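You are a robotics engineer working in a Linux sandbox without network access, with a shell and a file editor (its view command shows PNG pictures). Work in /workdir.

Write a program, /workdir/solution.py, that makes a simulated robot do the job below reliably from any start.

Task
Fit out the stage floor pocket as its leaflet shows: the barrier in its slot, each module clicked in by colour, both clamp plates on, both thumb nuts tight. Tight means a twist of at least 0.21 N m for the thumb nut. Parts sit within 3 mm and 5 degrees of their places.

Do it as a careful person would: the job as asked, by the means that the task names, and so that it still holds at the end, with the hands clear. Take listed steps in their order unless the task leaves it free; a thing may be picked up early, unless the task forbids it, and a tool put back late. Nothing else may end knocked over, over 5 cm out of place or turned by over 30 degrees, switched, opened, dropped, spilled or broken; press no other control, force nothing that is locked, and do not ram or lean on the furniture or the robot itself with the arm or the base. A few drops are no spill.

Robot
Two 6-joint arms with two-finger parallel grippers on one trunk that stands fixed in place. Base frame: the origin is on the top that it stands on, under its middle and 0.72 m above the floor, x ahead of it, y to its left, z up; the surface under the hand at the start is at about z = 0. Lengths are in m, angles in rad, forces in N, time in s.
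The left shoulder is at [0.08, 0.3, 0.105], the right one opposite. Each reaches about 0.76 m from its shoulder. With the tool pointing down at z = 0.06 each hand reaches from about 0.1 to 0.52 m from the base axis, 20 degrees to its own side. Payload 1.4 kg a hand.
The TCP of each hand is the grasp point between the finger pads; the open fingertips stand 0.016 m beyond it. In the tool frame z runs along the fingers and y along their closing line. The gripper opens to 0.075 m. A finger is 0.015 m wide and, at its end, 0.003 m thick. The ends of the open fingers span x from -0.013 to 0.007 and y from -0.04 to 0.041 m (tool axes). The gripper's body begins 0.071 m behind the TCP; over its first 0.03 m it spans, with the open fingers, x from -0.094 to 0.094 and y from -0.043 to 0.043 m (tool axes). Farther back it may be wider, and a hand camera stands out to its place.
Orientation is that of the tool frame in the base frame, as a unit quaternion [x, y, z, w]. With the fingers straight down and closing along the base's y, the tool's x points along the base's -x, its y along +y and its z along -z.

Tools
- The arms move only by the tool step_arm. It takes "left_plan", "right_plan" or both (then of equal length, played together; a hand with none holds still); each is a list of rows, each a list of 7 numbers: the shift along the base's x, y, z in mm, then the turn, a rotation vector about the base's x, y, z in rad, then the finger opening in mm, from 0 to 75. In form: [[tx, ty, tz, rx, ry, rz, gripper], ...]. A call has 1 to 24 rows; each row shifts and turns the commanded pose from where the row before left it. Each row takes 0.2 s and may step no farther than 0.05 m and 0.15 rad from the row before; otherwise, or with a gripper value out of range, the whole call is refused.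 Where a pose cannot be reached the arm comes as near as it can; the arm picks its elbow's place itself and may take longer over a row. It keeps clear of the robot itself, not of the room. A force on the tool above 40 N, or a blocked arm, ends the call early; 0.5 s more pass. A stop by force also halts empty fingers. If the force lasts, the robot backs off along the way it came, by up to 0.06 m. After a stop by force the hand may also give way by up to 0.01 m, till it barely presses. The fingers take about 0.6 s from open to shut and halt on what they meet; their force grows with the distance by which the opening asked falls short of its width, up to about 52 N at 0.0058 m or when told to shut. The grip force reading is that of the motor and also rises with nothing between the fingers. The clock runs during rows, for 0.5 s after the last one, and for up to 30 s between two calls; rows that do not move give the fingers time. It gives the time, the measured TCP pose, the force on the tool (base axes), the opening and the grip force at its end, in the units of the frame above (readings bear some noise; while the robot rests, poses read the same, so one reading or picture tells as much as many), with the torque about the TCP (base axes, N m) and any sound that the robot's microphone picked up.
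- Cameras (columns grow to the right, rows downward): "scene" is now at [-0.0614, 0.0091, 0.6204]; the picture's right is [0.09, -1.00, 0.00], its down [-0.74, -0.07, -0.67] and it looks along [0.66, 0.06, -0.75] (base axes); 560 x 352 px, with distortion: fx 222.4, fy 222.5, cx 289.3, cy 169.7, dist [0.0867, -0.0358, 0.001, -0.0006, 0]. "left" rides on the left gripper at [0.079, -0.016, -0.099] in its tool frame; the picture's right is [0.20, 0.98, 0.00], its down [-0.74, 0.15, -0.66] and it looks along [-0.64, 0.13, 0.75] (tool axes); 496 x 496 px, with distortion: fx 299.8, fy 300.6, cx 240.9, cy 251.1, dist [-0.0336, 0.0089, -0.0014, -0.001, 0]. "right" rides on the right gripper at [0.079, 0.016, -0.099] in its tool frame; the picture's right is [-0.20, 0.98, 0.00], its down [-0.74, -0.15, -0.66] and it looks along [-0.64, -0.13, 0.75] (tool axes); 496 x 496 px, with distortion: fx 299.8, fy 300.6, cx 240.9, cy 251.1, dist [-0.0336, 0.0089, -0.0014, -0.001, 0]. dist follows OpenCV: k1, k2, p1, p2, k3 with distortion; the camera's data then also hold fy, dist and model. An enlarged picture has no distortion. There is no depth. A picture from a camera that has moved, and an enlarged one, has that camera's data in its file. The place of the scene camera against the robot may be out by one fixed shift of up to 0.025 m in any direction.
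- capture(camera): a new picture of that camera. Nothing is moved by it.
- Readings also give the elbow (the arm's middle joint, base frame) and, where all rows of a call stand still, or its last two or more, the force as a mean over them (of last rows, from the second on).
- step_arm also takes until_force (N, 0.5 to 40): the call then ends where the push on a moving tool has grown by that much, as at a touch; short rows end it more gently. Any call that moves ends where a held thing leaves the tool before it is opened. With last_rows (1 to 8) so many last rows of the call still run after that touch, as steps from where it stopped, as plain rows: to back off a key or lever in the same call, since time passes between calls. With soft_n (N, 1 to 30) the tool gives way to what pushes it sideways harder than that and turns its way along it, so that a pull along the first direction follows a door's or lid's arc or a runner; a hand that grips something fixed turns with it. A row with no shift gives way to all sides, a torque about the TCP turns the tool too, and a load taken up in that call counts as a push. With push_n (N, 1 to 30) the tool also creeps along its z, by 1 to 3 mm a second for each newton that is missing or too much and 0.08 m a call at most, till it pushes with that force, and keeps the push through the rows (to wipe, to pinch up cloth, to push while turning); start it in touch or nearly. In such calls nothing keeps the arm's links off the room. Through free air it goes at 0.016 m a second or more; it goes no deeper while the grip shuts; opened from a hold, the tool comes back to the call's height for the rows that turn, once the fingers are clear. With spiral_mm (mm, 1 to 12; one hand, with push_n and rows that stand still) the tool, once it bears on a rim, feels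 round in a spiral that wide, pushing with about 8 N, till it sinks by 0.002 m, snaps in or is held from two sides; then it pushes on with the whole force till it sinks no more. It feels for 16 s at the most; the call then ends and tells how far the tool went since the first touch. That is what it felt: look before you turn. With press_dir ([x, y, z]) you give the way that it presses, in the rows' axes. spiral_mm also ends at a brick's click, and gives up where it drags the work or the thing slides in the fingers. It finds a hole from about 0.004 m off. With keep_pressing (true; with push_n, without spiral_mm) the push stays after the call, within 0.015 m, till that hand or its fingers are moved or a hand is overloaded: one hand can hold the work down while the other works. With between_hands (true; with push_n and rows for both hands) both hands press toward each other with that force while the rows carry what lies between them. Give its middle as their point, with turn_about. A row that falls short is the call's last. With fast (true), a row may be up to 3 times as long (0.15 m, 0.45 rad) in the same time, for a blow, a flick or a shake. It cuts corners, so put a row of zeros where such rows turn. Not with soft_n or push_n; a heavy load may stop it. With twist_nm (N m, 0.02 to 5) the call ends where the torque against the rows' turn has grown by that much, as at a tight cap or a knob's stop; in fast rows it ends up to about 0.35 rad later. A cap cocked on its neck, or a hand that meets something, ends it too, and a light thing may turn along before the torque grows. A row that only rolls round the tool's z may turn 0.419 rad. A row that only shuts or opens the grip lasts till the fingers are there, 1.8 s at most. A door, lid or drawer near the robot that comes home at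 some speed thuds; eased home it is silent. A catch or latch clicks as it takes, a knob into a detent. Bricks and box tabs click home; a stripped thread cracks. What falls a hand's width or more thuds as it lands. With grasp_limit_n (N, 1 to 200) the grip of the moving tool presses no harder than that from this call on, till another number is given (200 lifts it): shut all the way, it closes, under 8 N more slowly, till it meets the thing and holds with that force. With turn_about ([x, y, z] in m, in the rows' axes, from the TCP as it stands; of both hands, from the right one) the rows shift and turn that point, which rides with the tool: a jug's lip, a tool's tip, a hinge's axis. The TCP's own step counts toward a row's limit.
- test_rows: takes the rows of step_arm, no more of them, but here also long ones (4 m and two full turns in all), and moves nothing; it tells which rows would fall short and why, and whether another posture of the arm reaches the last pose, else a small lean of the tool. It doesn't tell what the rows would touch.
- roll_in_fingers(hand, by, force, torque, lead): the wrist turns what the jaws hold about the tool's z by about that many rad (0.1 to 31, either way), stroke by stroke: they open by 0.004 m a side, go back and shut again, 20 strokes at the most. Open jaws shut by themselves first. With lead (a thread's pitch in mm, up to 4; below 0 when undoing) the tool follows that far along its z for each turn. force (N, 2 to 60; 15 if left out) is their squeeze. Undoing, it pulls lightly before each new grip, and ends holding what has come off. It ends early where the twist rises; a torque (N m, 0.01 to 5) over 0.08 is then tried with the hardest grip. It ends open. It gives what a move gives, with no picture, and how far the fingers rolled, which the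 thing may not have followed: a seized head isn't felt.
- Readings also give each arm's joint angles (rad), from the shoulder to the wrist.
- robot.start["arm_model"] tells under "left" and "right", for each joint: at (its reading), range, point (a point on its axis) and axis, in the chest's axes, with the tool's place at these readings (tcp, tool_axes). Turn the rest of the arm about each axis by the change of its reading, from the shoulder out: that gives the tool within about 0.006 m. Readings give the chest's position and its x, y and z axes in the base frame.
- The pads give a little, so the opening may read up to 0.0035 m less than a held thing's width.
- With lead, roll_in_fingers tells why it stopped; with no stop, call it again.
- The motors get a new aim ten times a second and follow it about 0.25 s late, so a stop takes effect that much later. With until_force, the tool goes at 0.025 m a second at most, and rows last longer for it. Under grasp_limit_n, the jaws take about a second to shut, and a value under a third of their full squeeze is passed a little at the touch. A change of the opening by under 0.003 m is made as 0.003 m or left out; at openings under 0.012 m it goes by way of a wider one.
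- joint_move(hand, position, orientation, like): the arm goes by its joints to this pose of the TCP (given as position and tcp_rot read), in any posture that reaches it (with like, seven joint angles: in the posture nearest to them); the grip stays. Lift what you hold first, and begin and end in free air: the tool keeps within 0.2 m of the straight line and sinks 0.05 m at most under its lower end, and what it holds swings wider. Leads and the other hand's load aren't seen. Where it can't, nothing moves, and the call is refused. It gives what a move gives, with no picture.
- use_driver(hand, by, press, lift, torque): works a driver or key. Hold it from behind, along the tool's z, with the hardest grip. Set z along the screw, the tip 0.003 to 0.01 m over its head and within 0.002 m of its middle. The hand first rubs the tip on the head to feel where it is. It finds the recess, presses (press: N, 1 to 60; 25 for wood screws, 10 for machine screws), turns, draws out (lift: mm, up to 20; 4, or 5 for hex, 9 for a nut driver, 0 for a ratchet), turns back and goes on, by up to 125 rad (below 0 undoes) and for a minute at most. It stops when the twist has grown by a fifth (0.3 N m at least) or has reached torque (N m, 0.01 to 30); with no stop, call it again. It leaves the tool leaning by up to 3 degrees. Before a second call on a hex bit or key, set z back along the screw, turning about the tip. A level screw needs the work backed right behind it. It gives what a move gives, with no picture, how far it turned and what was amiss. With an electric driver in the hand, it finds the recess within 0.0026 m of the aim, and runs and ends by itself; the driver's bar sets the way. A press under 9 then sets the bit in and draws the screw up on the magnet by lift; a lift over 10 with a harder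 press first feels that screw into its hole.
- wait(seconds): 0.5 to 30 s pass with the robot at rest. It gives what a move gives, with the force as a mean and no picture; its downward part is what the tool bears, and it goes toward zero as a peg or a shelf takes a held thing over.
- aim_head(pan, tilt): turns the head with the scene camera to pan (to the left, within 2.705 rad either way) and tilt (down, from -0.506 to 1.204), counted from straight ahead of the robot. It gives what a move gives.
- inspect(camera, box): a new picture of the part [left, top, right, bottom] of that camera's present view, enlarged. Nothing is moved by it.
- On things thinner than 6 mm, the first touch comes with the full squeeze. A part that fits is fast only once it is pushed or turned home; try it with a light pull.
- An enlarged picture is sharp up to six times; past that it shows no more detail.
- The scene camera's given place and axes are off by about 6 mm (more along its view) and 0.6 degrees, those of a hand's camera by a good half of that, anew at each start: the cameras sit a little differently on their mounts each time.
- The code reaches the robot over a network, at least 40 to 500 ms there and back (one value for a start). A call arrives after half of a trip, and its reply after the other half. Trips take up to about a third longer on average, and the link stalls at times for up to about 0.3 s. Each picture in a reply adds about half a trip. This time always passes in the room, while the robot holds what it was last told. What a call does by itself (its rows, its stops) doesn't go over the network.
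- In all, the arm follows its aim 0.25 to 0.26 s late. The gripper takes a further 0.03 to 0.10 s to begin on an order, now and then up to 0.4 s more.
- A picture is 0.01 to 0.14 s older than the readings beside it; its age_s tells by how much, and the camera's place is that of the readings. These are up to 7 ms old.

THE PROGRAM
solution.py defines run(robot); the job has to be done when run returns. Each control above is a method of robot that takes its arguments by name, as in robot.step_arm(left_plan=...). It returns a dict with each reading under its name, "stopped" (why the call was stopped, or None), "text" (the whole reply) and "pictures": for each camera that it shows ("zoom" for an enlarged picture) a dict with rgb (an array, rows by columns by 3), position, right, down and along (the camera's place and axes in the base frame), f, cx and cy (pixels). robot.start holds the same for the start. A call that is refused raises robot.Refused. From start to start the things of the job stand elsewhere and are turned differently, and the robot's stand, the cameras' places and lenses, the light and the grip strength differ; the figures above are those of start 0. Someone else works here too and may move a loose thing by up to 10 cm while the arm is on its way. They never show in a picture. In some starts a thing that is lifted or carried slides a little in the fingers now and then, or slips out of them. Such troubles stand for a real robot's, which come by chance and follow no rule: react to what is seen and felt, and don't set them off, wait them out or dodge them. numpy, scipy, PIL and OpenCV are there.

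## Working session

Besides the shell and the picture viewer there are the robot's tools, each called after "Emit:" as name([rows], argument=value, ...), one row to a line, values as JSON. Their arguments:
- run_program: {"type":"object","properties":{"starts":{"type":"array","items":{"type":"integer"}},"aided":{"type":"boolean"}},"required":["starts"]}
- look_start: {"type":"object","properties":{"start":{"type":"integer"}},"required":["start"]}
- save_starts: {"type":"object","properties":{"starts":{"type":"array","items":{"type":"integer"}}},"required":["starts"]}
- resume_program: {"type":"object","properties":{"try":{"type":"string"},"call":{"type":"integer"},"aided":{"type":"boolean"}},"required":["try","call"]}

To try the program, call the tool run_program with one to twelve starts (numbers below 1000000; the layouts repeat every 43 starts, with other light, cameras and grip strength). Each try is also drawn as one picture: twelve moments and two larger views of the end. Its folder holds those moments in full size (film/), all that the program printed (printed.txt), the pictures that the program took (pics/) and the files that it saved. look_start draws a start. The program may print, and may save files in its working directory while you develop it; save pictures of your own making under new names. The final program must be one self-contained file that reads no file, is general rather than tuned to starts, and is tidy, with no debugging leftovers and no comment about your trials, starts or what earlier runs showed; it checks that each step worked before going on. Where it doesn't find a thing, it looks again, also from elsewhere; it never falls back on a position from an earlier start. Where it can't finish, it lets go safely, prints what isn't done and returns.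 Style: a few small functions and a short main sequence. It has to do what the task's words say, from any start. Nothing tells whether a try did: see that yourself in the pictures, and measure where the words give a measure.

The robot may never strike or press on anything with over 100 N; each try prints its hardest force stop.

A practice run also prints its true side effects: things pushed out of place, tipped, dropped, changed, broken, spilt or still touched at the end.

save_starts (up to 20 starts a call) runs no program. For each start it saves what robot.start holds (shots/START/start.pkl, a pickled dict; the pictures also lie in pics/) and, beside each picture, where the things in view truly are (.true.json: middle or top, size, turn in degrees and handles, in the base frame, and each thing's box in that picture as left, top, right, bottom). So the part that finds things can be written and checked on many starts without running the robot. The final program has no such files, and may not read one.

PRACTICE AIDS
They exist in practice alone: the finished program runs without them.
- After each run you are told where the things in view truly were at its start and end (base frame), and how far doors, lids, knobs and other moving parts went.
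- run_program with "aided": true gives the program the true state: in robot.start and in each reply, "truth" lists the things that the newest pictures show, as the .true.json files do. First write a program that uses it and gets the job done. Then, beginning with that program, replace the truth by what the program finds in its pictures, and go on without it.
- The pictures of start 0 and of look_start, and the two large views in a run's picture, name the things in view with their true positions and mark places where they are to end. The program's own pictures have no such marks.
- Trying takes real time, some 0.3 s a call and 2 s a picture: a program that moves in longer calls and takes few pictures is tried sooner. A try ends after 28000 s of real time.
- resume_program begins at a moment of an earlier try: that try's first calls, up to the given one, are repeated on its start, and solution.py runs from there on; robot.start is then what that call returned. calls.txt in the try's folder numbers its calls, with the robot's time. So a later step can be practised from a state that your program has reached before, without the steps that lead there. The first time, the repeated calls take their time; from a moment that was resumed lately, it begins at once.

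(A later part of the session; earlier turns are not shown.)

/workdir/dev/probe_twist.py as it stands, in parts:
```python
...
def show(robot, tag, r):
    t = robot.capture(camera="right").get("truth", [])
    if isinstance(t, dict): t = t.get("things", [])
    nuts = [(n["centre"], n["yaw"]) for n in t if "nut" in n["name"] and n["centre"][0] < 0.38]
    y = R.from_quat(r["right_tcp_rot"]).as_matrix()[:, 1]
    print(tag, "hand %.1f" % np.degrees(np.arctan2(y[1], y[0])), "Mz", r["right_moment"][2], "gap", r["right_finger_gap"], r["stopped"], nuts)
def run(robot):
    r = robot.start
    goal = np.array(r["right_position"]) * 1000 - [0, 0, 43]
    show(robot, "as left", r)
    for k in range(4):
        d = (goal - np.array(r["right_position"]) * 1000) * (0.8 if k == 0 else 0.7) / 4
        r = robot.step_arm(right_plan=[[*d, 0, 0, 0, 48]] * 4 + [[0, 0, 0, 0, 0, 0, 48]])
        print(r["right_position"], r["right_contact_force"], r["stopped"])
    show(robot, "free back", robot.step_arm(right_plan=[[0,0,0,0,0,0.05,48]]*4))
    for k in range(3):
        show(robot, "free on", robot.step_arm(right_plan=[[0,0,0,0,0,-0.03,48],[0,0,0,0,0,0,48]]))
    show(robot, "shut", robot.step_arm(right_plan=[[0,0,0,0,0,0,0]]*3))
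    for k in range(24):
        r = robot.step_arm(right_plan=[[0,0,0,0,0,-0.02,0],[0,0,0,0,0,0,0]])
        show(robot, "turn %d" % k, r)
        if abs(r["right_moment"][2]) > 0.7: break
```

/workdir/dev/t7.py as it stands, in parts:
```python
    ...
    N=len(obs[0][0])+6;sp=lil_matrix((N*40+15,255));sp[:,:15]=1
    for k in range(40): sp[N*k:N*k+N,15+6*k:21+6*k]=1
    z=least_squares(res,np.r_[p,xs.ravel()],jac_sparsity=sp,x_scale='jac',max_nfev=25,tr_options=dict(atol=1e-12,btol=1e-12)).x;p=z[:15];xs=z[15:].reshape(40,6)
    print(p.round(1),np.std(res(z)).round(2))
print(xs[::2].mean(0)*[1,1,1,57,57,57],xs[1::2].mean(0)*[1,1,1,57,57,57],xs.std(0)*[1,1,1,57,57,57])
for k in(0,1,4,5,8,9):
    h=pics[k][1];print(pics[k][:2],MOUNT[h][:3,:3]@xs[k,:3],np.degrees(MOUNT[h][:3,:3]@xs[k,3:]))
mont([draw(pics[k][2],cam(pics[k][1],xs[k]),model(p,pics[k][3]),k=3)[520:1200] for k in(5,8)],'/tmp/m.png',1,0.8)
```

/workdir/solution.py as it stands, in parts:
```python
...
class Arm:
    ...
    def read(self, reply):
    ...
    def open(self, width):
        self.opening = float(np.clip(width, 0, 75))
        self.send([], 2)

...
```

```bash
cd /workdir && cat build.py; ls src dev/*.py | head -80; sed -n '/^class Arm/,/^class Cell/p' solution.py | head -190
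```

```text
import sys,glob,re
arg=sys.argv[1] if len(sys.argv)>1 else None
text='\n\n'.join(open(f).read().strip('\n')+'\n' for f in sorted(glob.glob('/workdir/src/*.py')))
if arg=='final':
    text=''.join(l for l in text.splitlines(True) if not l.rstrip().endswith('#dev'))
else:
    text+='\n\n'+open('/workdir/dev/hooks.py').read()
    open('/workdir/dev/lib.py','w').write(text)
    if arg=='lib': sys.exit()
    if arg: text+='\n\n'+open(arg).read()
open('/workdir/solution.py','w').write(text)
dev/core0.py
dev/data.py
dev/drops.py
dev/ed.py
dev/fric.py
dev/hooks.py
dev/kin0.py
dev/lg.py
dev/lib.py
dev/lint.py
dev/n1.py
dev/n2.py
dev/ovc.py
dev/pm.py
dev/pn.py
dev/probe_twist.py
dev/putts.py
dev/r.py
dev/rect.py
dev/slips.py
dev/solution_022.py
dev/solution_026.py
dev/survey.py
dev/t1.py
dev/t10.py
dev/t11.py
dev/t12.py
dev/t13.py
dev/t14.py
dev/t15.py
dev/t16.py
dev/t17.py
dev/t18.py
dev/t19.py
dev/t2.py
dev/t20.py
dev/t21.py
dev/t22.py
dev/t23.py
dev/t24.py
dev/t25.py
dev/t26.py
dev/t27.py
dev/t3.py
dev/t30.py
dev/t31.py
dev/t32.py
dev/t33.py
dev/t34.py
dev/t35.py
dev/t36.py
dev/t37.py
dev/t38.py
dev/t39.py
dev/t4.py
dev/t40.py
dev/t41.py
dev/t42.py
dev/t43.py
dev/t44.py
dev/t45.py
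dev/t5.py
dev/t6.py
dev/t7.py
dev/t8.py
dev/t9.py
dev/x1.py
dev/x2.py
dev/x3.py
dev/x4.py
dev/x5.py

src:
a_geometry.py
b_parts.py
c_vision.py
d_arm.py
e_way.py
f_find.py
g_cell.py
class Arm:
    """One arm: moves it against its joints' friction, and knows where its hand truly is."""

    def __init__(self, robot, name, base):
        self.robot, self.name, self.side = robot, name, SIDES[name]
        self.base = self.rough_base = base
        self.sightings, self.spread = [], np.diag(OFFSET_DOUBT ** 2)
        self.offset, self.play, self.lead, self.lean = np.zeros((4, 6))
        self.opening, self.heard, self.shunned = 75, "", []
        self.held = self.held_gap = self.grasp = None
        self.read(robot.start)
        self.given_mount = inv(self.as_read(self.q)) @ View(robot.start["pictures"][name]).given
        self.mount, self.tint = self.given_mount, np.ones(3)

    def as_read(self, q):
        return links(self.side, q)[-1]

    def tool(self, q=None):
        return self.base @ self.as_read((self.q if q is None else q) + self.offset + self.play)

    def carried(self):
        return self.tool() @ self.grasp

    def solve(self, tool):
        return joints_for(self.side, inv(self.base) @ tool) - self.offset - self.play

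    def reach(self, tool):
        """As solve, but where the wrist's or the elbow's range ends the tool leans outward about its TCP."""
        q = self.solve(tool)
        if q[3] > HIGH[3] or q[2] < LOW[2]:
            leans, axis = np.arange(0, 70, 1.5) * DEG, -(self.base @ links(self.side, q)[0])[:3, 1]
            tries = self.solve(np.array([turn_about(tool[:3, 3], lean * axis) @ tool for lean in leans]))
            q = tries[np.argmin(leans + 8 * abs(tries - tries.clip(LOW, HIGH)).sum(1))]
        return q.clip(LOW, HIGH)

    def foot(self):
        return carry(self.base, (60, 300 * self.side, 0))

    def fixtures(self):
        feet = [Thing(ARM_FOOT, self.base @ pose((60, 300 * side, 0))) for side in SIDES.values()]
        return feet + [Thing(POST, self.base)]

    def read(self, reply):
        q = np.delete(reply[self.name + "_joint angles"], 2)
        place = self.as_read(q)[:3, 3]
        rate = np.array([self.as_read(q + 1e-4 * e)[:3, 3] - place for e in np.eye(6)]).T / 1e-4
        miss = np.array(reply[self.name + "_position"]) * 1000 - place
        self.q = q + rate.T @ np.linalg.solve(rate @ rate.T + 1e4 * np.eye(3), miss)
        self.gap = reply[self.name + "_finger_gap"] * 1000
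        self.reply = reply
        self.listen(reply)

    def listen(self, reply):
        self.heard += " ".join(re.findall(r"heard: .*", reply["text"]))

    def rows(self, aims, opening):
        poses = [self.as_read(q) for q in [self.q + self.lead] + list(aims)]
        return [[*map(float, change(a, b)), float(opening)] for a, b in zip(poses, poses[1:])]

    def order(self, control, rows, **options):
        try:
            return control(**{self.name + "_plan": rows}, **options)
        except self.robot.Refused as refusal:
            raise Trouble(f"the robot refuses a move ({refusal})") from refusal

    def refusals(self, path, opening):
        """The places in a path of up to 24 postures at which the robot would keep from meeting itself."""
        reply = self.order(self.robot.test_rows, self.rows(path, opening))
        short = str(reply.get(self.name + " hand would fall short", ""))
        return [int(row) - 1 for row in re.findall(r"\d+", short.split("(")[0])]

    def strides(self, start, goal):
        """The joint angles after each of the fewest equal rows that lead from start to goal."""
        for count in itertools.count(int(np.abs(goal - start).max() / 0.142) + 1):
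            steps = np.linspace(start, goal, count + 1)
            poses = [self.as_read(q) for q in steps]
            if all(norm(row[:3]) < 40 and norm(row[3:]) < 0.142 for row in map(change, poses, poses[1:])):
                return list(steps[1:])

    def send(self, aims, rests=0, **options):
        """Take the commanded joint angles through the aims; tells whether all rows were run."""
        steps = [self.q + self.lead]
        for goal in aims:
            steps += self.strides(steps[-1], goal)
        steps += steps[-1:] * rests
        rows = self.rows(steps[1:], self.opening)
        for first in range(0, len(rows), 24):
            self.read(self.order(self.robot.step_arm, rows[first:first + 24], **options))
            halted = self.reply["stopped"] or any("reach" in key for key in self.reply)
            self.lead = np.zeros(6) if halted else steps[:first + 25][-1] - self.q
            if self.held and (self.gap < self.held_gap / 2 or "held thing left" in self.reply["text"]):
                self.lose()
            bent = re.search(r"row (\d+): joint 4 at its end", self.reply["text"])
            if bent and not self.reply["stopped"]:
                rest = np.array(steps[first + int(bent[1]):])
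                rest[:, 3] = rest[:, 3].clip(max=min(rest[0, 3], self.q[3]) - 0.02)
                return rest[0, 3] > HIGH[3] - 0.15 and self.send(rest, **options)
            if halted:
                return False
        return True

    def take(self, part, across):
        """Note that the fingers have shut across the part, and so have squared and centred it."""
        grasp = inv(self.tool()) @ part.at
        self.held, self.held_gap = part, self.gap
        self.grasp = turn_about(10 * Z, np.cross(grasp[:3, :3] @ across, Y)) @ grasp
        self.grasp[:3, 3] -= Y * (carry(self.grasp, part.shape.middle) @ Y)

    def lose(self):
        part, self.held, self.lean = self.held, None, np.zeros(6)
        part.lose(carry(self.carried(), part.shape.middle))
        raise Trouble(f"the {part} has slipped out of the fingers")

    def follow(self, path, rests=1, push=None, **options):
        """Take the joints themselves along the path, leading each by what its friction holds back.

        With a push (N), the hand is taken to be in touch, and comes to press so by the path's end.
        """
        q, lead, aims = self.q, np.clip(self.lead - self.lean, -FRICTION, FRICTION), []
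        lean = np.zeros(6) if push is None else self.lean_for(path[-1], push)
        for goal, share in zip(path, np.linspace(0, 1, len(path) + 1)[1:]):
            moving = np.abs(goal - q) > 0.1 * DEG
            lead = np.where(moving, np.sign(goal - q) * FRICTION, lead)
            q = np.where(moving, goal, q)
            aims.append(q + lead + self.lean + share * (lean - self.lean))
        done = self.send(aims, rests, **options)
        if done and push is None:
            self.lead = np.clip((self.lead + lead) / 2, -FRICTION, FRICTION)
        self.lean = lean * done
        return done

    def go(self, *tools, step=8, **options):
        """Move the tool in straight lines through these poses."""
        path = []
        for start, end in zip((self.tool(),) + tools, tools):
            path += straight(self, start, end, step)
        return self.follow(path, **options)

    def settle(self, tool):
        """Move the tool there, and make up for what the joints' friction leaves over."""
        for _ in range(3):
            if norm(change(tool, self.tool())[:3]) > 2.5:
                self.go(tool)

    def is_parked(self):
        return np.abs(self.q - PARKED).max() < 0.15

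    def bring(self, *places, **options):
        """Move what the hand holds through these poses."""
        return self.go(*(at @ inv(self.grasp) for at in places), **options)

    def open(self, width):
        self.opening = float(np.clip(width, 0, 75))
        self.send([], 2)

    def lean_for(self, q, force):
        """How far the joints' aims must lie beyond q to press so with the fingertips, or with what they hold."""
        point = carry(self.grasp, self.held.tip) if self.held else 16 * Z
        rate = np.array([carry(self.tool(q + 1e-4 * e) - self.tool(q), point) for e in np.eye(6)]) / 1e-4
        return rate @ force / STIFFNESS

    def relax(self):
        """Stop pressing."""
        self.send([self.q + self.lead / 2, self.q], 1)
        self.lean = np.zeros(6)

    def capture(self, box=None):
        """A picture from the hand camera, placed by the arm's readings at that moment."""
        reply = self.robot.inspect(camera=self.name, box=box) if box else self.robot.capture(camera=self.name)
        view = View(reply["pictures"]["zoom" if box else self.name])
        q = joints_for(self.side, view.given @ inv(self.given_mount))
        self.lead, self.q = self.lead + self.q - q, q
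        self.listen(reply)
        view.at, view.tint = self.tool() @ self.mount, self.tint
        return view

    def body(self):
        """The hand as it stands in its own camera's way."""
        return Thing(Shape(hand_shape(self.side, round(self.gap)).solids[:-1]), self.tool())

    def limbs(self):
        shoulder, elbow = links(self.side, self.q + self.offset)[:2]
        return [Thing(UPPER_ARM, self.base @ shoulder), Thing(FOREARM, self.base @ elbow), self.body()]

    def camera_if(self, errors, q):
        return pose((*errors[:2], 0)) @ self.rough_base @ self.as_read(q + errors[2:]) @ self.mount

    def errors(self):
        return np.r_[(self.base - self.rough_base)[:2, 3], self.offset]
```

```bash
cd /workdir && sed -n 1832,1842p solution.py; grep -n "^def straight" -A22 solution.py; grep -n "^def change" -A8 solution.py; grep -n "^def turn_about" -A6 solution.py; grep -n "^def grip" -A10 solution.py; grep -n "^def recover" -A32 solution.py; cat dev/drops.py | head -60
```

```text
# ---------------------------------------------------------------- fitting

TWIST = 0.45  # N m on the thumb nuts, about twice what counts as tight
CREEP = 1.2  # how far the hand creeps toward its arm's foot as it sinks the last bit
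THREAD = 2200  # degrees from the start of a stud's thread down to the plate


def sight(cell, arm, free=True):
    """Look how the held part stands to the pocket; free tells that it touches nothing."""
980:def straight(arm, start, end, step=8):
981-    """Joint angles along a straight move of the tool."""
982-    whole = change(start, end)
983-    count = int(max(norm(whole[:3]), 150 * norm(whole[3:])) / step) + 1
984-    return [arm.reach(moved(start, whole * share)) for share in np.arange(1, count + 1) / count]
985-
986-
987-def way_out(arm, q, height, radius):
988-    """Joint angles from q on: straight up to that height, then in to that distance from the arm's foot."""
989-    start = arm.tool(q)
990-    over = raised(start, max(height - start[2, 3], 0))
991-    out = (over[:3, 3] - arm.foot()) * (1, 1, 0)
992-    inside = pose(-unit(out) * max(norm(out) - radius, 0)) @ over
993-    return [q] + [q for a, b in ((start, over), (over, inside)) if norm(a - b) > 1 for q in straight(arm, a, b, 20)]
994-
995-
996-def thinned(path, count):
997-    return [path[k] for k in np.unique(np.linspace(0, len(path) - 1, count).round().astype(int))]
998-
999-
1000-def route(arm, goal, things):
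1001-    """A way for the joints to the goal: up, across and down, as low and as direct as is safe."""
1002-    tight = min(clearance(arm, q, things, enough=7) for q in (arm.q, goal))
61:def change(A, B):
62-    """Shift and turn that take pose A to pose B, in the axes both are given in."""
63-    return np.r_[B[:3, 3] - A[:3, 3], turn_of(B @ inv(A))]
64-
65-
66-def moved(T, step):
67-    return pose(step[:3]) @ turn_about(T[:3, 3], step[3:]) @ T
68-
69-
53:def turn_about(point, turn):
54-    return pose(point, turn) @ pose(-np.asarray(point, float))
55-
56-
57-def carry(T, points):
58-    return np.asarray(points, float) @ T[:3, :3].T + T[:3, 3]
59-
316:def grip(tips, yaw, pitch, deeper=None):
317-    """A tool pose, turned and then pitched about its closing line.
318-
319-    The fingertips reach down to that point, or else pass through it by so much.
320-    """
321-    over = 7 * abs(np.sin(pitch * DEG)) if deeper is None else 0
322-    turned = pose(tips + over * Z, yaw * DEG * Z) @ pose(turn=pitch * DEG * Y)
323-    return turned @ pose((16 - (deeper or 0)) * Z, np.pi * X)
324-
325-
326-def either_way(*sizes):
--
1467:def grip_costs(cell, part, places, holds, lift):
1468-    """What speaks against holding the part so at these places, by [arm, place, hold]; obstacles apart."""
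1469-    tools = places[:, None] @ holds
1470-    over = tools + lift * np.outer((0, 0, 1, 0), (0, 0, 0, 1))
1471-    cost = np.array([np.maximum(strain(arm, tools), strain(arm, over)) for arm in cell.arms])
1472-    from_above = (tools[..., 2, 2] < -0.6) & (extremes(tools)[..., 2, :].min(-1) > 5)
1473-    cost += np.where(from_above, 2 * (1 + tools[..., 2, 2]), np.inf)
1474-    return cost + abs(holds[:, 0, 3]) / 15 * isinstance(part, Plate)
1475-
1476-
1477-def passing_costs(cell, part, places, holds, giver):
1819:def recover(cell):
1820-    """After trouble: lift an empty hand out of the work, and lay down what a hand still holds."""
1821-    for arm in sorted(cell.arms, key=lambda arm: arm.held is not None):
1822-        for _ in range(3):
1823-            with contextlib.suppress(Trouble):
1824-                if arm.held:
1825-                    put_aside(cell, arm)
1826-        with contextlib.suppress(Trouble):
1827-            if arm.held:
1828-                arm.bring(raised(arm.carried(), -Thing(arm.held.shape, arm.carried()).heights().min()), until_force=15)
1829-        with contextlib.suppress(Trouble):
1830-            if not arm.is_parked() and (arm.held or arm.tool()[2, 3] < 150):
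1831-                let_go(arm, 10)
1832-
1833-
1834-# ---------------------------------------------------------------- fitting
1835-
1836-TWIST = 0.45  # N m on the thumb nuts, about twice what counts as tight
1837-CREEP = 1.2  # how far the hand creeps toward its arm's foot as it sinks the last bit
1838-THREAD = 2200  # degrees from the start of a stud's thread down to the plate
1839-
1840-
1841-def sight(cell, arm, free=True):
1842-    """Look how the held part stands to the pocket; free tells that it touches nothing."""
1843-    view, part = arm.capture(), arm.held
1844-    seen = sight_pocket(cell, arm, view, free)
1845-    if free:
1846-        check_grasp(arm, view)
1847-    if part.relief < 1:
1848-        found = seek_wider(cell.close_up(), part.shape, arm.carried(), (3, 0.05, 4, 0.001, 0.04, 0.0005),
1849-                           cell.things() + cell.robot_body(), arm.tool()[:3, 3])
1850-        if found.support > 0.5:
1851-            arm.grasp = inv(arm.tool()) @ found.at
# dev: deliberate drops, and go on after an impasse
DROP = {'rows': None, 'rng': None, 'done': set(), 'step': 0}
CHANCE = {'Barrier': 0.85, 'Module': 0.1, 'Plate': 0.55, 'Nut': 0.3}
STATE['patience'] = 9
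_getattr = Counted.__getattr__
def _with_drop(self, name):
    call = _getattr(self, name)
    if name != 'step_arm': return call
    def step(**kw):
        arm = DROP.get('arm'); key = arm and arm.name + '_plan'
        if DROP['rows'] is None or key not in kw or not arm.held: return call(**kw)
        rows = kw[key]
        if DROP['rows'] >= min(len(rows), 19): DROP['rows'] = max(DROP['rows'] - len(rows), 0); return call(**kw)
        n, DROP['rows'] = DROP['rows'], None
        wide = min(arm.gap + 12, 75)
        loose = [r[:6] + [wide] for r in (rows[n:n + 2] + [[0.0] * 7] * 3)[:3]]
        r = call(**dict(kw, **{key: rows[:n] + loose + [[0.0] * 7] * 2}))
        r['stopped'] = 'dev drop'; r['text'] += '\nheld thing left (dev)'
        note('DROP', arm.held, arm.carried())
        return r
    return step
Counted.__getattr__ = _with_drop
_shut_on = shut_on
def shut_on(arm, part, tool, hold):
    DROP['rows'] = None
    _shut_on(arm, part, tool, hold)
    rng = DROP['rng'] = DROP['rng'] or np.random.default_rng(int(abs(arm.tool()[0, 3]) * 1000))
    if DROP['step'] not in DROP['done'] and rng.random() < CHANCE[type(part).__name__]:
        DROP['done'].add(DROP['step']); DROP['rows'], DROP['arm'] = int(rng.integers(6, 44)), arm
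_install = install
def install(cell, name, place, fit):
    DROP['step'] += 1
    try: _install(cell, name, place, fit)
    except Impasse as e:
        note('IMPASSE', e); print('IMPASSE', e)
    except Exception:
        note('CRASH', traceback.format_exc()[-1200:]); print('CRASH', name)
        for arm in cell.arms: arm.held = arm.held
        recover(cell)
_screw = screw
def screw(cell, arm, nut, stroke):
    stop = DROP['rng'].integers(0, 40) if ('s', DROP['step']) not in DROP['done'] else 999
    for k, got in enumerate(_screw(cell, arm, nut, stroke)):
        yield got
        if k == stop:
            DROP['done'].add(('s', DROP['step'])); note('BREAK stroke'); raise Trouble('dev break')
```

```bash
cd /workdir && ls src; cat dev/hooks.py; grep -n "^FRICTION\|^STIFFNESS" solution.py; grep -n "#dev" src/*.py | tail -30; sed -n '/^class Cell/,/def calibrate/p' solution.py | head -120
```

```text
a_geometry.py
b_parts.py
c_vision.py
d_arm.py
e_way.py
f_find.py
g_cell.py
g_plan.py
h_hand.py
i_fit.py
j_main.py
import os, pickle, time, traceback
np.set_printoptions(precision=2, suppress=True, linewidth=170)
LOG = []
TXT = []
STATE = {'t': 0.0, 'n': 0, 'pic': 0}
def fmt(a):
    if isinstance(a, np.ndarray) and a.shape == (4, 4): return str(np.r_[a[:3, 3], turn_of(a) / DEG].round(1))
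    if isinstance(a, float): return f'{a:.2f}'
    return str(a)
def note(tag, *a):
    if tag == 'call':
        arm, start, aim, n, options = a
        r = arm.reply
        LOG.append(('call', arm.name, start.copy(), np.array(aim), arm.q.copy(), n, options, r['text'], r.get('truth')))
        odd = [l for l in r['text'].split('\n') if not l.startswith(('time', 'left_', 'right_', 'chest', 'head', 'left joints', 'right joints', 'heard: snap', 'truth', 'stops so far'))]
        if odd or r['stopped']: note('reply', arm.name, r['stopped'], odd)
    elif tag == 'view':
        arm, reply = a
        LOG.append(('view', arm.name, STATE['pic'], dict(q=arm.q.copy(), lead=arm.lead.copy(), gap=arm.gap, tool=arm.tool(), mount=arm.mount, base=arm.base, grasp=arm.grasp), reply.get('truth')))
    elif tag == 'data':
        LOG.append(('data', STATE['pic']) + a)
    else:
        TXT.append(f"{STATE['n']:d} p{STATE['pic']:d} {STATE['t']:.0f}s {tag} " + ' '.join(fmt(x) for x in a))
        with open('notes.txt', 'a') as f: f.write(TXT[-1] + '\n')
class Counted:
    def __init__(self, robot): self.r = robot; self.start = robot.start; self.Refused = robot.Refused
    def __getattr__(self, name):
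        def call(**kw):
            r = getattr(self.r, name)(**kw)
            STATE['n'] += 1; STATE['pic'] += name in ('capture', 'inspect'); STATE['t'] = r.get('time', STATE['t']); STATE['truth'] = r.get('truth') or STATE.get('truth')
            return r
        return call
def logged(f):
    def run(robot):
        try: f(Counted(robot))
        except SystemExit: pass
        except Exception: print(traceback.format_exc()[-900:])
        finally:
            pickle.dump(LOG, open('log.pkl', 'wb')); import resource; print('cpu', round(time.process_time()), 'MB', resource.getrusage(0).ru_maxrss // 1000)
    return run
def load_pic(folder, n):
    import glob, json
    f = sorted((g for g in glob.glob(f'{folder}/pics/*.png') if '/000_' not in g), key=lambda g: int(g.split('/')[-1].split('_')[0]))[n - 1]
    p = json.load(open(f[:-3] + 'json')); p['rgb'] = cv2.imread(f)[:, :, ::-1].copy()
    return p
def draw(view, shape, at, others=(), col=(0, 255, 0), im=None, k=2):
    if im is None: im = cv2.resize(view.rgb.clip(0, 255).astype(np.uint8), None, fx=k, fy=k, interpolation=cv2.INTER_CUBIC)
    for p in shown_edges(view, shape, at, others)[1]:
        cv2.circle(im, tuple(np.round(((p + .5) * k - .5) * 16).astype(int)), 14, col, -1, cv2.LINE_AA, 4)
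    return im
if 'run' in globals(): run = logged(run)
D57 = np.array([1, 1, 1, 57.3, 57.3, 57.3])
def checkpoint(cell, name, **extra):
    small = lambda v: dict(v.__dict__, rgb=v.rgb.astype(np.uint8))
    S = dict(base=cell.base, leaflet=cell.leaflet and cell.leaflet.at, head_doubt=cell.head_doubt, table=np.packbits(cell.table),
             parts=[(p.at, p.seat, p.under and p.under.at, p.tip) for p in cell.parts], fell=[p.fell for p in cell.parts], whole=small(cell.whole), extra=extra,
             arms=[dict({k: v for k, v in a.__dict__.items() if k not in ('robot', 'reply')}, held=a.held and cell.parts.index(a.held)) for a in cell.arms])
    if STATE.get('ov') is not cell.overview:
        STATE['ov'] = cell.overview; STATE['ovf'] = f'ov_{name}.pkl'; pickle.dump(small(cell.overview), open(STATE['ovf'], 'wb'))
    S['overview'] = os.path.abspath(STATE['ovf'])
    pickle.dump(S, open(f'cp_{name}.pkl', 'wb')); note('CHECKPOINT', name)
def restore(robot, path):
    S = pickle.load(open(path, 'rb')); keep = Cell.locate_pocket, Arm.__init__
    Cell.locate_pocket = lambda s: inv(S['base']); Arm.__init__ = lambda s, r, n, b: setattr(s, 'robot', r)
    cell = Cell(robot); Cell.locate_pocket, Arm.__init__ = keep
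    cell.leaflet = Thing(LEAFLET, S['leaflet']); cell.head_doubt = S['head_doubt']
    for p, (at, seat, under, tip) in zip(cell.parts, S['parts']): p.at, p.seat, p.under, p.tip = at, seat, None if under is None else Thing(p.stand, under), tip
    for p, fell in zip(cell.parts, S.get('fell', [])): p.fell = fell
    cell.extra = S.get('extra')
    def big(d):
        v = View.__new__(View); v.__dict__.update(d); v.rgb = v.rgb.astype(np.float32); return v
    cell.overview, cell.whole = big(pickle.load(open(S['overview'], 'rb'))), big(S['whole'])
    h, w = cell.overview.rgb.shape[:2]; cell.table = np.unpackbits(S['table'])[:h * w].reshape(h, w) > 0
    for a, d in zip(cell.arms, S['arms']):
        a.shunned = []; a.__dict__.update(d); a.held = None if d['held'] is None else cell.parts[d['held']]
    return cell
def true_of(cell, part):
    """nearest true thing: middle in the pocket frame, yaw, tilt"""
    T = STATE.get('truth') or []
    P = [t for t in T if t['name'] == 'floor pocket']
    if P: STATE['P'] = pose((P[0]['centre'][0] * 1000, P[0]['centre'][1] * 1000, 0), P[0]['yaw'] * DEG * Z)
    W = inv(STATE['P']) if 'P' in STATE else cell.base
    word = type(part).__name__.lower()
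    C = [(carry(W, np.array(t['centre']) * 1000), t) for t in T if word in t['name'] and (word != 'module' or part.colour in t['name'])]
    if not C: return None
    c, t = min(C, key=lambda e: norm(e[0] - part.middle()))
    return np.r_[c, (t['yaw'] + turn_of(W)[2] / DEG + 45) % 90 - 45, t['tilt']].round(1)
704:FRICTION = np.array([0.38, 1.1, 1.05, 1.05, 1.05, 0.85]) * DEG
705:STIFFNESS = np.array([80, 80, 80, 80, 12, 12]) * 1000.0
src/g_cell.py:148:                note("found", part, match.support, part.at)  #dev
src/g_cell.py:155:        checkpoint(self, f"lost{STATE['n']}", part=self.parts.index(part), seat=seat, truth=STATE.get("truth"))  #dev
src/g_cell.py:160:        note("fallen seated", seated.support, seated.count, score, seated.at)  #dev
src/g_cell.py:191:            note("search", count, part, found.support, found.at)  #dev
src/g_cell.py:196:                note("searched", part, part.at, part.middle(), "true", true_of(self, part))  #dev
src/g_plan.py:159:    note("plan", part, len(checked), " ".join(f"{m[0]}:{m[1]}" for m in moves), places[moves[0][3]])  #dev
src/g_plan.py:188:                note("drag", part, arm.name, tool, shift)  #dev
src/h_hand.py:19:    note("look", tracked.support, tracked.count, found.support, [round(float(m.support), 2) for m in rivals])  #dev
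src/h_hand.py:39:    note("spot", part, found.support, fit.support, fit.count, change(part.at, fit.at) * D57, fit.at)  #dev
src/h_hand.py:58:    note("grasp", part, kept.support, slid.support, kept.count, arm.gap, change(arm.grasp, inv(tool) @ kept.at) * D57, change(arm.grasp, inv(tool) @ slid.at) * D57)  #dev
src/h_hand.py:94:    note("at grip", change(tool, arm.tool()) * D57, thin)  #dev
src/h_hand.py:100:    note("closed", arm.gap, part.width(hold), arm.reply[arm.name + "_finger_force"], change(tool, arm.tool()) * D57)  #dev
src/h_hand.py:147:    note("laid", change(place, arm.carried()) * D57)  #dev
src/h_hand.py:169:        note("dragged", change(pose(shift) @ tool, arm.tool()) * D57, arm.force)  #dev
src/i_fit.py:17:        note("from head", found.support, found.count, change(arm.carried(), found.at) * D57)  #dev
src/i_fit.py:20:    part.at = arm.carried()  #dev
src/i_fit.py:21:    note("sight", arm.carried(), "true", true_of(cell, part))  #dev
src/i_fit.py:47:            note("putt", count, nudges, miss, aim, allowance)  #dev
src/i_fit.py:69:    note("seated", part, tries[0].support, tries[1].support, found.count, change(seat, found.at) * D57, apart(seat, found.at, part.shape))  #dev
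src/i_fit.py:106:            note("pressed", force, arm.force, change(tool, arm.tool()) * D57)  #dev
src/i_fit.py:160:    checkpoint(cell, "onstud")  #dev
src/i_fit.py:169:            note("screwed", turned, tight)  #dev
src/i_fit.py:173:        note("TROUBLE with nut", turned)  #dev
src/i_fit.py:186:    note("on stud", match_outline(view, view.votes(nut.colour), NUT, at, 10).support)  #dev
src/i_fit.py:202:            note("stroke", arm.name, costs[k], len(stroke), stroke[0][2, 2])  #dev
src/i_fit.py:223:        note("turn", count, angle, twisted, arm.gap, (change(stroke[0], start) * D57)[[0, 1, 2, 5]].round(1), (change(stroke[-1], arm.tool()) * D57)[:3].round(1), arm.moment[2], arm.force.round())  #dev
src/j_main.py:26:        note("DONE", part, true_of(cell, part))  #dev
src/j_main.py:44:            note("TROUBLE", trouble)  #dev
src/j_main.py:50:            if troubles > STATE.get("patience", 8): break  #dev
src/j_main.py:70:            checkpoint(cell, str(len(STEPS) - len(left)))  #dev
class Cell:
    """The robot and all that it knows of the table."""

    def __init__(self, robot):
        self.robot, self.pocket, self.strays = robot, Thing(POCKET, np.eye(4)), []
        self.leaflet = self.whole = self.overview = self.head_doubt = self.table = self.attempt = None
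        self.base = inv(self.locate_pocket())
        self.arms = [Arm(robot, name, self.base) for name in SIDES]
        modules = [Module(WHITE_MODULE if colour == "white" else MODULE, colour)
                   for colour in sorted(sum(LABELS.values(), ()))]
        self.parts = ([Barrier(BARRIER, "red")] + modules
                      + [Nut(NUT, "purple") for _ in LABELS] + [Plate(PLATE, "dark") for _ in LABELS])

    def locate_pocket(self):
        """The pocket's pose in the robot's base frame."""
        for pan in 0, 0.6, -0.6:
            self.robot.aim_head(pan=pan, tilt=0.9)
            view = View(self.robot.capture(camera="scene")["pictures"]["scene"])
            rough = find_pocket(view, pose(400 * X), 450, np.arange(0, 360, 4) * DEG)
            found = seek_edges(view, POCKET, rough.at, (4, 4, 8, 0.01, 0.01, 0.03))
            if found.support > 0.6:
                return pose(found.at[:3, 3] * (1, 1, 0), turn_of(found.at)[2] * Z)
        raise Trouble("the pocket is not to be seen")

    def fitted(self):
        return [part for part in self.parts if part.seat is not None]

    def things(self, *apart):
        """All that is known to stand on the table, apart from these and from what the hands hold."""
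        apart += tuple(arm.held for arm in self.arms)
        things = [self.pocket, self.leaflet] + self.strays + [part.under for part in self.parts] + self.parts
        return [thing for thing in things if thing and thing.at is not None and thing not in apart]

    def robot_body(self):
        return self.arms[0].fixtures() + [limb for arm in self.arms for limb in arm.limbs()]

    def may_lie(self, part, at):
        """Whether the part would so be ahead of the robot, not far from the pocket, and not sunk in it."""
        sunk = (abs(carry(at, part.shape.probes)) < (129, 74, 16)).all(1).any()
        return (inv(self.base) @ at)[0, 3] > 0 and norm(at[:2, 3]) < 600 and not sunk

    def other(self, arm):
        return self.arms[arm is self.arms[0]]

    def travel(self, arm, goal):
        """Take this arm to the goal; the other one is parked first, unless it holds something out."""
        other = self.other(arm)
        if goal is not PARKED:
            self.park(other)
        things = self.things() + ([] if other.is_parked() else other.limbs())
        things += [Thing(other.held.shape, other.carried())] if other.held else []
        for _ in range(3):
            path = route(arm, goal, things)
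            arm.play = np.zeros(6)
            if arm.follow(path):
                return
        raise Trouble("the arm was stopped on its way")

    def park(self, *arms):
        for arm in arms:
            if not (arm.is_parked() or arm.held):
                self.travel(arm, PARKED)

    def reluctance(self, arm, postures):
        """A cost for postures that come close to the robot itself: it is asked about them, and about one closer."""
        hand = Thing(hand_shape(arm.side, 75), arm.tool(postures[-1]))
        nearest = min(arm.fixtures(), key=lambda thing: gap_between(hand, thing, 70))
        if gap_between(hand, nearest, 70) >= 70:
            return 0
        self.park(self.other(arm))
        closer = pose(10 * unit((nearest.at[:3, 3] - hand.middle()) * (1, 1, 0)))
        margin = [arm.reach(closer @ arm.tool(q)) for q in postures[::-1]]
        refused = arm.refusals(list(np.linspace(arm.q, postures[0], 12)[1:-1]) + postures + margin, 75)
        return np.inf if set(refused) & set(range(10, 10 + len(postures))) else 8 * (max(refused, default=0) >= 10)

    def enlarge(self, corners, tile):
        """What the head camera sees between these corners, put together from tiles of that size."""
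        pixels = self.whole.pixels(corners)
        low, high = pixels.min(0).clip(0, self.whole.size), pixels.max(0).clip(0, self.whole.size)
        tile = np.minimum(np.round(self.whole.focal[0] * np.array(tile)), high - low)
        starts = [np.linspace(a, b - c, int((b - a - 8.1) / (c - 8)) + 1) for a, b, c in zip(low, high, tile)]
        boxes = [np.r_[start, start + tile].astype(int).tolist() for start in itertools.product(*starts)]
        view = View(stitch([self.robot.inspect(camera="scene", box=box)["pictures"]["zoom"] for box in boxes]))
        view.at, view.tint = self.whole.at, self.whole.tint
        held = [Thing(arm.held.shape, arm.carried()) for arm in self.arms if arm.held]
        found = seek_edges(view, Assembly([self.pocket] + self.fitted()), np.eye(4),
                           self.head_doubt, self.robot_body() + held, view.at[:3, 3])
        if found.support > 0.5:
            view.at = self.whole.at = inv(found.at) @ view.at
            self.head_doubt = np.minimum(self.head_doubt, (1.5, 1.5, 1.5, 0.002, 0.002, 0.002))
        return view

    def close_up(self):
        """The pocket as the head camera sees it, enlarged."""
        return self.enlarge(box((-140, -85, 20), (140, 85, 100)).corners, (0.8, 0.5))

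    def photograph(self, aside):
        """The table as the head camera sees it, enlarged."""
        ahead = carry(inv(self.base), (aside, -40, 0)) + 60 * X
        self.robot.aim_head(pan=float(np.arctan2(ahead[1], ahead[0])), tilt=float(np.arctan2(620, norm(ahead))))
        self.whole = View(self.robot.capture(camera="scene")["pictures"]["scene"])
        self.whole.at, self.head_doubt = self.base @ self.whole.given, (6, 6, 6, 0.009, 0.009, 0.009)
        view = self.enlarge(oblong(aside, -60, 0, 1040, 640), (0.8, 0.5))
        view.tint = self.whole.tint = self.overview.tint if self.overview else deck_tint(view, self.robot_body())
        return view

    def follow_pocket(self):
        """If the pocket has been moved since the head last turned, move the frame of all poses with it."""
        view = View(self.robot.capture(camera="scene")["pictures"]["scene"])
        view.at, shape = self.whole.at, Assembly([self.pocket] + self.fitted())
        kept, *tries = (seek_edges(view, shape, np.eye(4), (size, size, 0.1, 1e-3, 1e-3, size / 400), self.robot_body())
                        for size in (1, 8, 25, 60))
        found = max(tries)
        if found.support > max(kept.support + 0.1, 0.7):
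            back = inv(pose(found.at[:3, 3] * (1, 1, 0), turn_of(found.at)[2] * Z))
            self.base = back @ self.base
            for thing in self.things(self.pocket, *self.fitted()):
                thing.at = back @ thing.at
            for arm in self.arms:
                arm.base, arm.rough_base = back @ arm.base, back @ arm.rough_base
```

```bash
cd /workdir && python3 - <<'EOF'
s=open('dev/probe_twist.py').read()
s=s[:s.index('    for k in range(24)')]+'''    for k in range(40):
        r = robot.step_arm(right_plan=[[0,0,0,0,0,-0.07,0],[0,0,0,0,0,0,0],[0,0,0,0,0,0,0],[0,0,0,0,0,0,0]])
        show(robot, "turn %d" % k, r)
        if k == 2 or "heard" in r["text"]: print(r["text"][:1500])
        if abs(r["right_moment"][2]) > 1.6 or "heard" in r["text"]: break
'''
open('dev/probe_twist2.py','w').write(s)
EOF
cp dev/probe_twist2.py solution.py
```

```text
(no output)
```

Emit:
resume_program(try="026_start21", call=1210, aided=true)

```text
start 21: the program ran to its end; ended at 1941 s after 95 calls; force stops 0; side effects: fp nut2 is still touched; picture: runs/029_start21/film.png
truly, at the start (base frame, m): red barrier middle [0.223, 0.018, 0.027], turned -122.0 degrees; clamp plate middle [0.55, 0.298, 0.02], turned -87.0 degrees; clamp plate middle [0.432, -0.343, 0.02], turned -86.0 degrees; red audio module middle [0.231, -0.28, 0.017], turned -143.0 degrees; blue audio module middle [0.236, 0.148, 0.017], turned 71.0 degrees; yellow audio module middle [0.132, 0.126, 0.017], turned 86.0 degrees; green audio module middle [0.301, -0.269, 0.017], turned -177.0 degrees; orange power module middle [0.302, 0.183, 0.017], turned -178.0 degrees; white power module middle [0.299, -0.194, 0.023], turned -87.0 degrees; white power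 module middle [0.419, 0.313, 0.017], turned 169.0 degrees; orange power module middle [0.356, -0.201, 0.023], turned -104.0 degrees; thumb nut middle [0.213, 0.249, 0.009], turned 153.0 degrees; thumb nut middle [0.331, -0.389, 0.009], turned 89.0 degrees; batten rest middle [0.432, -0.343, 0.008], turned -86.0 degrees; batten rest middle [0.55, 0.298, 0.008], turned -87.0 degrees; floor pocket middle [0.38, 0.0, 0.043], turned -90.0 degrees
truly, at the end (base frame, m): red barrier middle [0.38, 0.001, 0.045], turned -90.0 degrees; clamp plate middle [0.426, 0.001, 0.064], turned -90.0 degrees; clamp plate middle [0.334, 0.0, 0.064], turned -90.0 degrees; red audio module middle [0.334, 0.098, 0.047], turned 180.0 degrees; blue audio module middle [0.334, 0.042, 0.047], turned 90.0 degrees; yellow audio module middle [0.334, -0.042, 0.047], turned 0.0 degrees; green audio module middle [0.334, -0.098, 0.047], turned -89.0 degrees; orange power module middle [0.426, 0.098, 0.047], turned 179.0 degrees; white power module middle [0.426, 0.042, 0.047], turned 180.0 degrees; white power module middle [0.426, -0.042, 0.047], turned -179.0 degrees; orange power module middle [0.426, -0.098, 0.047], turned 0.0 degrees; thumb nut middle [0.426, 0.0, 0.076], turned 163.0 degrees; thumb nut middle [0.334, 0.0, 0.076], turned 27.0 degrees; floor pocket middle [0.38, 0.0, 0.043], turned -90.0 degrees; slotted block middle [0.225, 0.017, 0.01], turned -123.0 degrees; floor pocket leaflet middle [0.626, -0.064, 0.133], turned -89.0 degrees
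[0.334, 0.0, 0.076], 44.0)]
turn 7 hand -171.9 Mz 0.49 gap 0.0302 None [([0.334, 0.0, 0.076], 41.0)]
turn 8 hand -175.9 Mz 0.48 gap 0.0302 None [([0.334, 0.0, 0.076], 37.0)]
turn 9 hand -180.0 Mz 0.58 gap 0.0302 None [([0.334, 0.0, 0.076], 34.0)]
turn 10 hand 175.8 Mz 0.53 gap 0.0302 None [([0.334, 0.0, 0.076], 30.0)]
turn 11 hand 172.4 Mz 0.62 gap 0.0302 None [([0.334, 0.0, 0.076], 27.0)]
turn 12 hand 167.0 Mz 0.36 gap 0.03 None [([0.334, 0.0, 0.076], 27.0)]
turn 13 hand 163.3 Mz 0.49 gap 0.0295 None [([0.334, 0.0, 0.076], 27.0)]
turn 14 hand 160.6 Mz 0.65 gap 0.0295 None [([0.334, 0.0, 0.076], 27.0)]
turn 15 hand 158.4 Mz 0.95 gap 0.0297 None [([0.334, 0.0, 0.076], 27.0)]
turn 16 hand 155.2 Mz 1.1 gap 0.03 None [([0.334, 0.0, 0.076], 27.0)]
turn 17 hand 150.0 Mz 0.66 gap 0.0302 None [([0.334, 0.0, 0.076], 27.0)]
turn 18 hand 144.9 Mz 0.68 gap 0.0304 None [([0.334, 0.0, 0.076], 27.0)]
turn 19 hand 138.9 Mz 0.41 gap 0.03 None [([0.334, 0.0, 0.076], 27.0)]
turn 20 hand 134.6 Mz 0.38 gap 0.0295 None [([0.334, 0.0, 0.076], 27.0)]
turn 21 hand 131.8 Mz 0.5 gap 0.0294 None [([0.334, 0.0, 0.076], 27.0)]
turn 22 hand 129.2 Mz 0.7 gap 0.0295 None [([0.334, 0.0, 0.076], 27.0)]
turn 23 hand 125.1 Mz 0.66 gap 0.0295 None [([0.334, 0.0, 0.076], 27.0)]
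turn 24 hand 121.3 Mz 0.67 gap 0.0295 None [([0.334, 0.0, 0.076], 27.0)]
turn 25 hand 116.3 Mz 0.55 gap 0.0295 None [([0.334, 0.0, 0.076], 27.0)]
turn 26 hand 112.5 Mz 0.54 gap 0.0294 None [([0.334, 0.0, 0.076], 27.0)]
turn 27 hand 107.9 Mz 0.48 gap 0.0288 None [([0.334, 0.0, 0.076], 27.0)]
turn 28 hand 104.9 Mz 0.6 gap 0.0288 None [([0.334, 0.0, 0.076], 27.0)]
turn 29 hand 100.4 Mz 0.49 gap 0.0286 None [([0.334, 0.0, 0.076], 27.0)]
turn 30 hand 93.6 Mz 0.12 gap 0.027 None [([0.334, 0.0, 0.076], 27.0)]
turn 31 hand 90.7 Mz 0.22 gap 0.0265 None [([0.334, 0.0, 0.076], 27.0)]
turn 32 hand 88.1 Mz 0.44 gap 0.026 None [([0.334, 0.0, 0.076], 27.0)]
turn 33 hand 84.9 Mz 0.54 gap 0.0258 None [([0.334, 0.0, 0.076], 27.0)]
turn 34 hand 83.6 Mz 0.94 gap 0.0263 None [([0.334, 0.0, 0.076], 27.0)]
turn 35 hand 74.5 Mz -0.02 gap 0.0 stopped in row 4 (right hand): the held thing left the tool; the commanded pose is now the measured one [([0.334, 0.0, 0.076], 27.0)]
turn 36 hand 71.7 Mz 0.04 gap 0.0 None [([0.334, 0.0, 0.076], 27.0)]
turn 37 hand 67.6 Mz 0.06 gap 0.0 None [([0.334, 0.0, 0.076], 27.0)]
turn 38 hand 63.8 Mz 0.09 gap 0.0 None [([0.334, 0.0, 0.076], 27.0)]
turn 39 hand 59.8 Mz 0.04 gap 0.0 None [([0.334, 0.0, 0.076], 27.0)]
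```

```bash
cd /workdir && cp dev/solution_026.py solution.py && cmp solution.py dev/solution_026.py && echo RESTORED
```

```text
RESTORED
```

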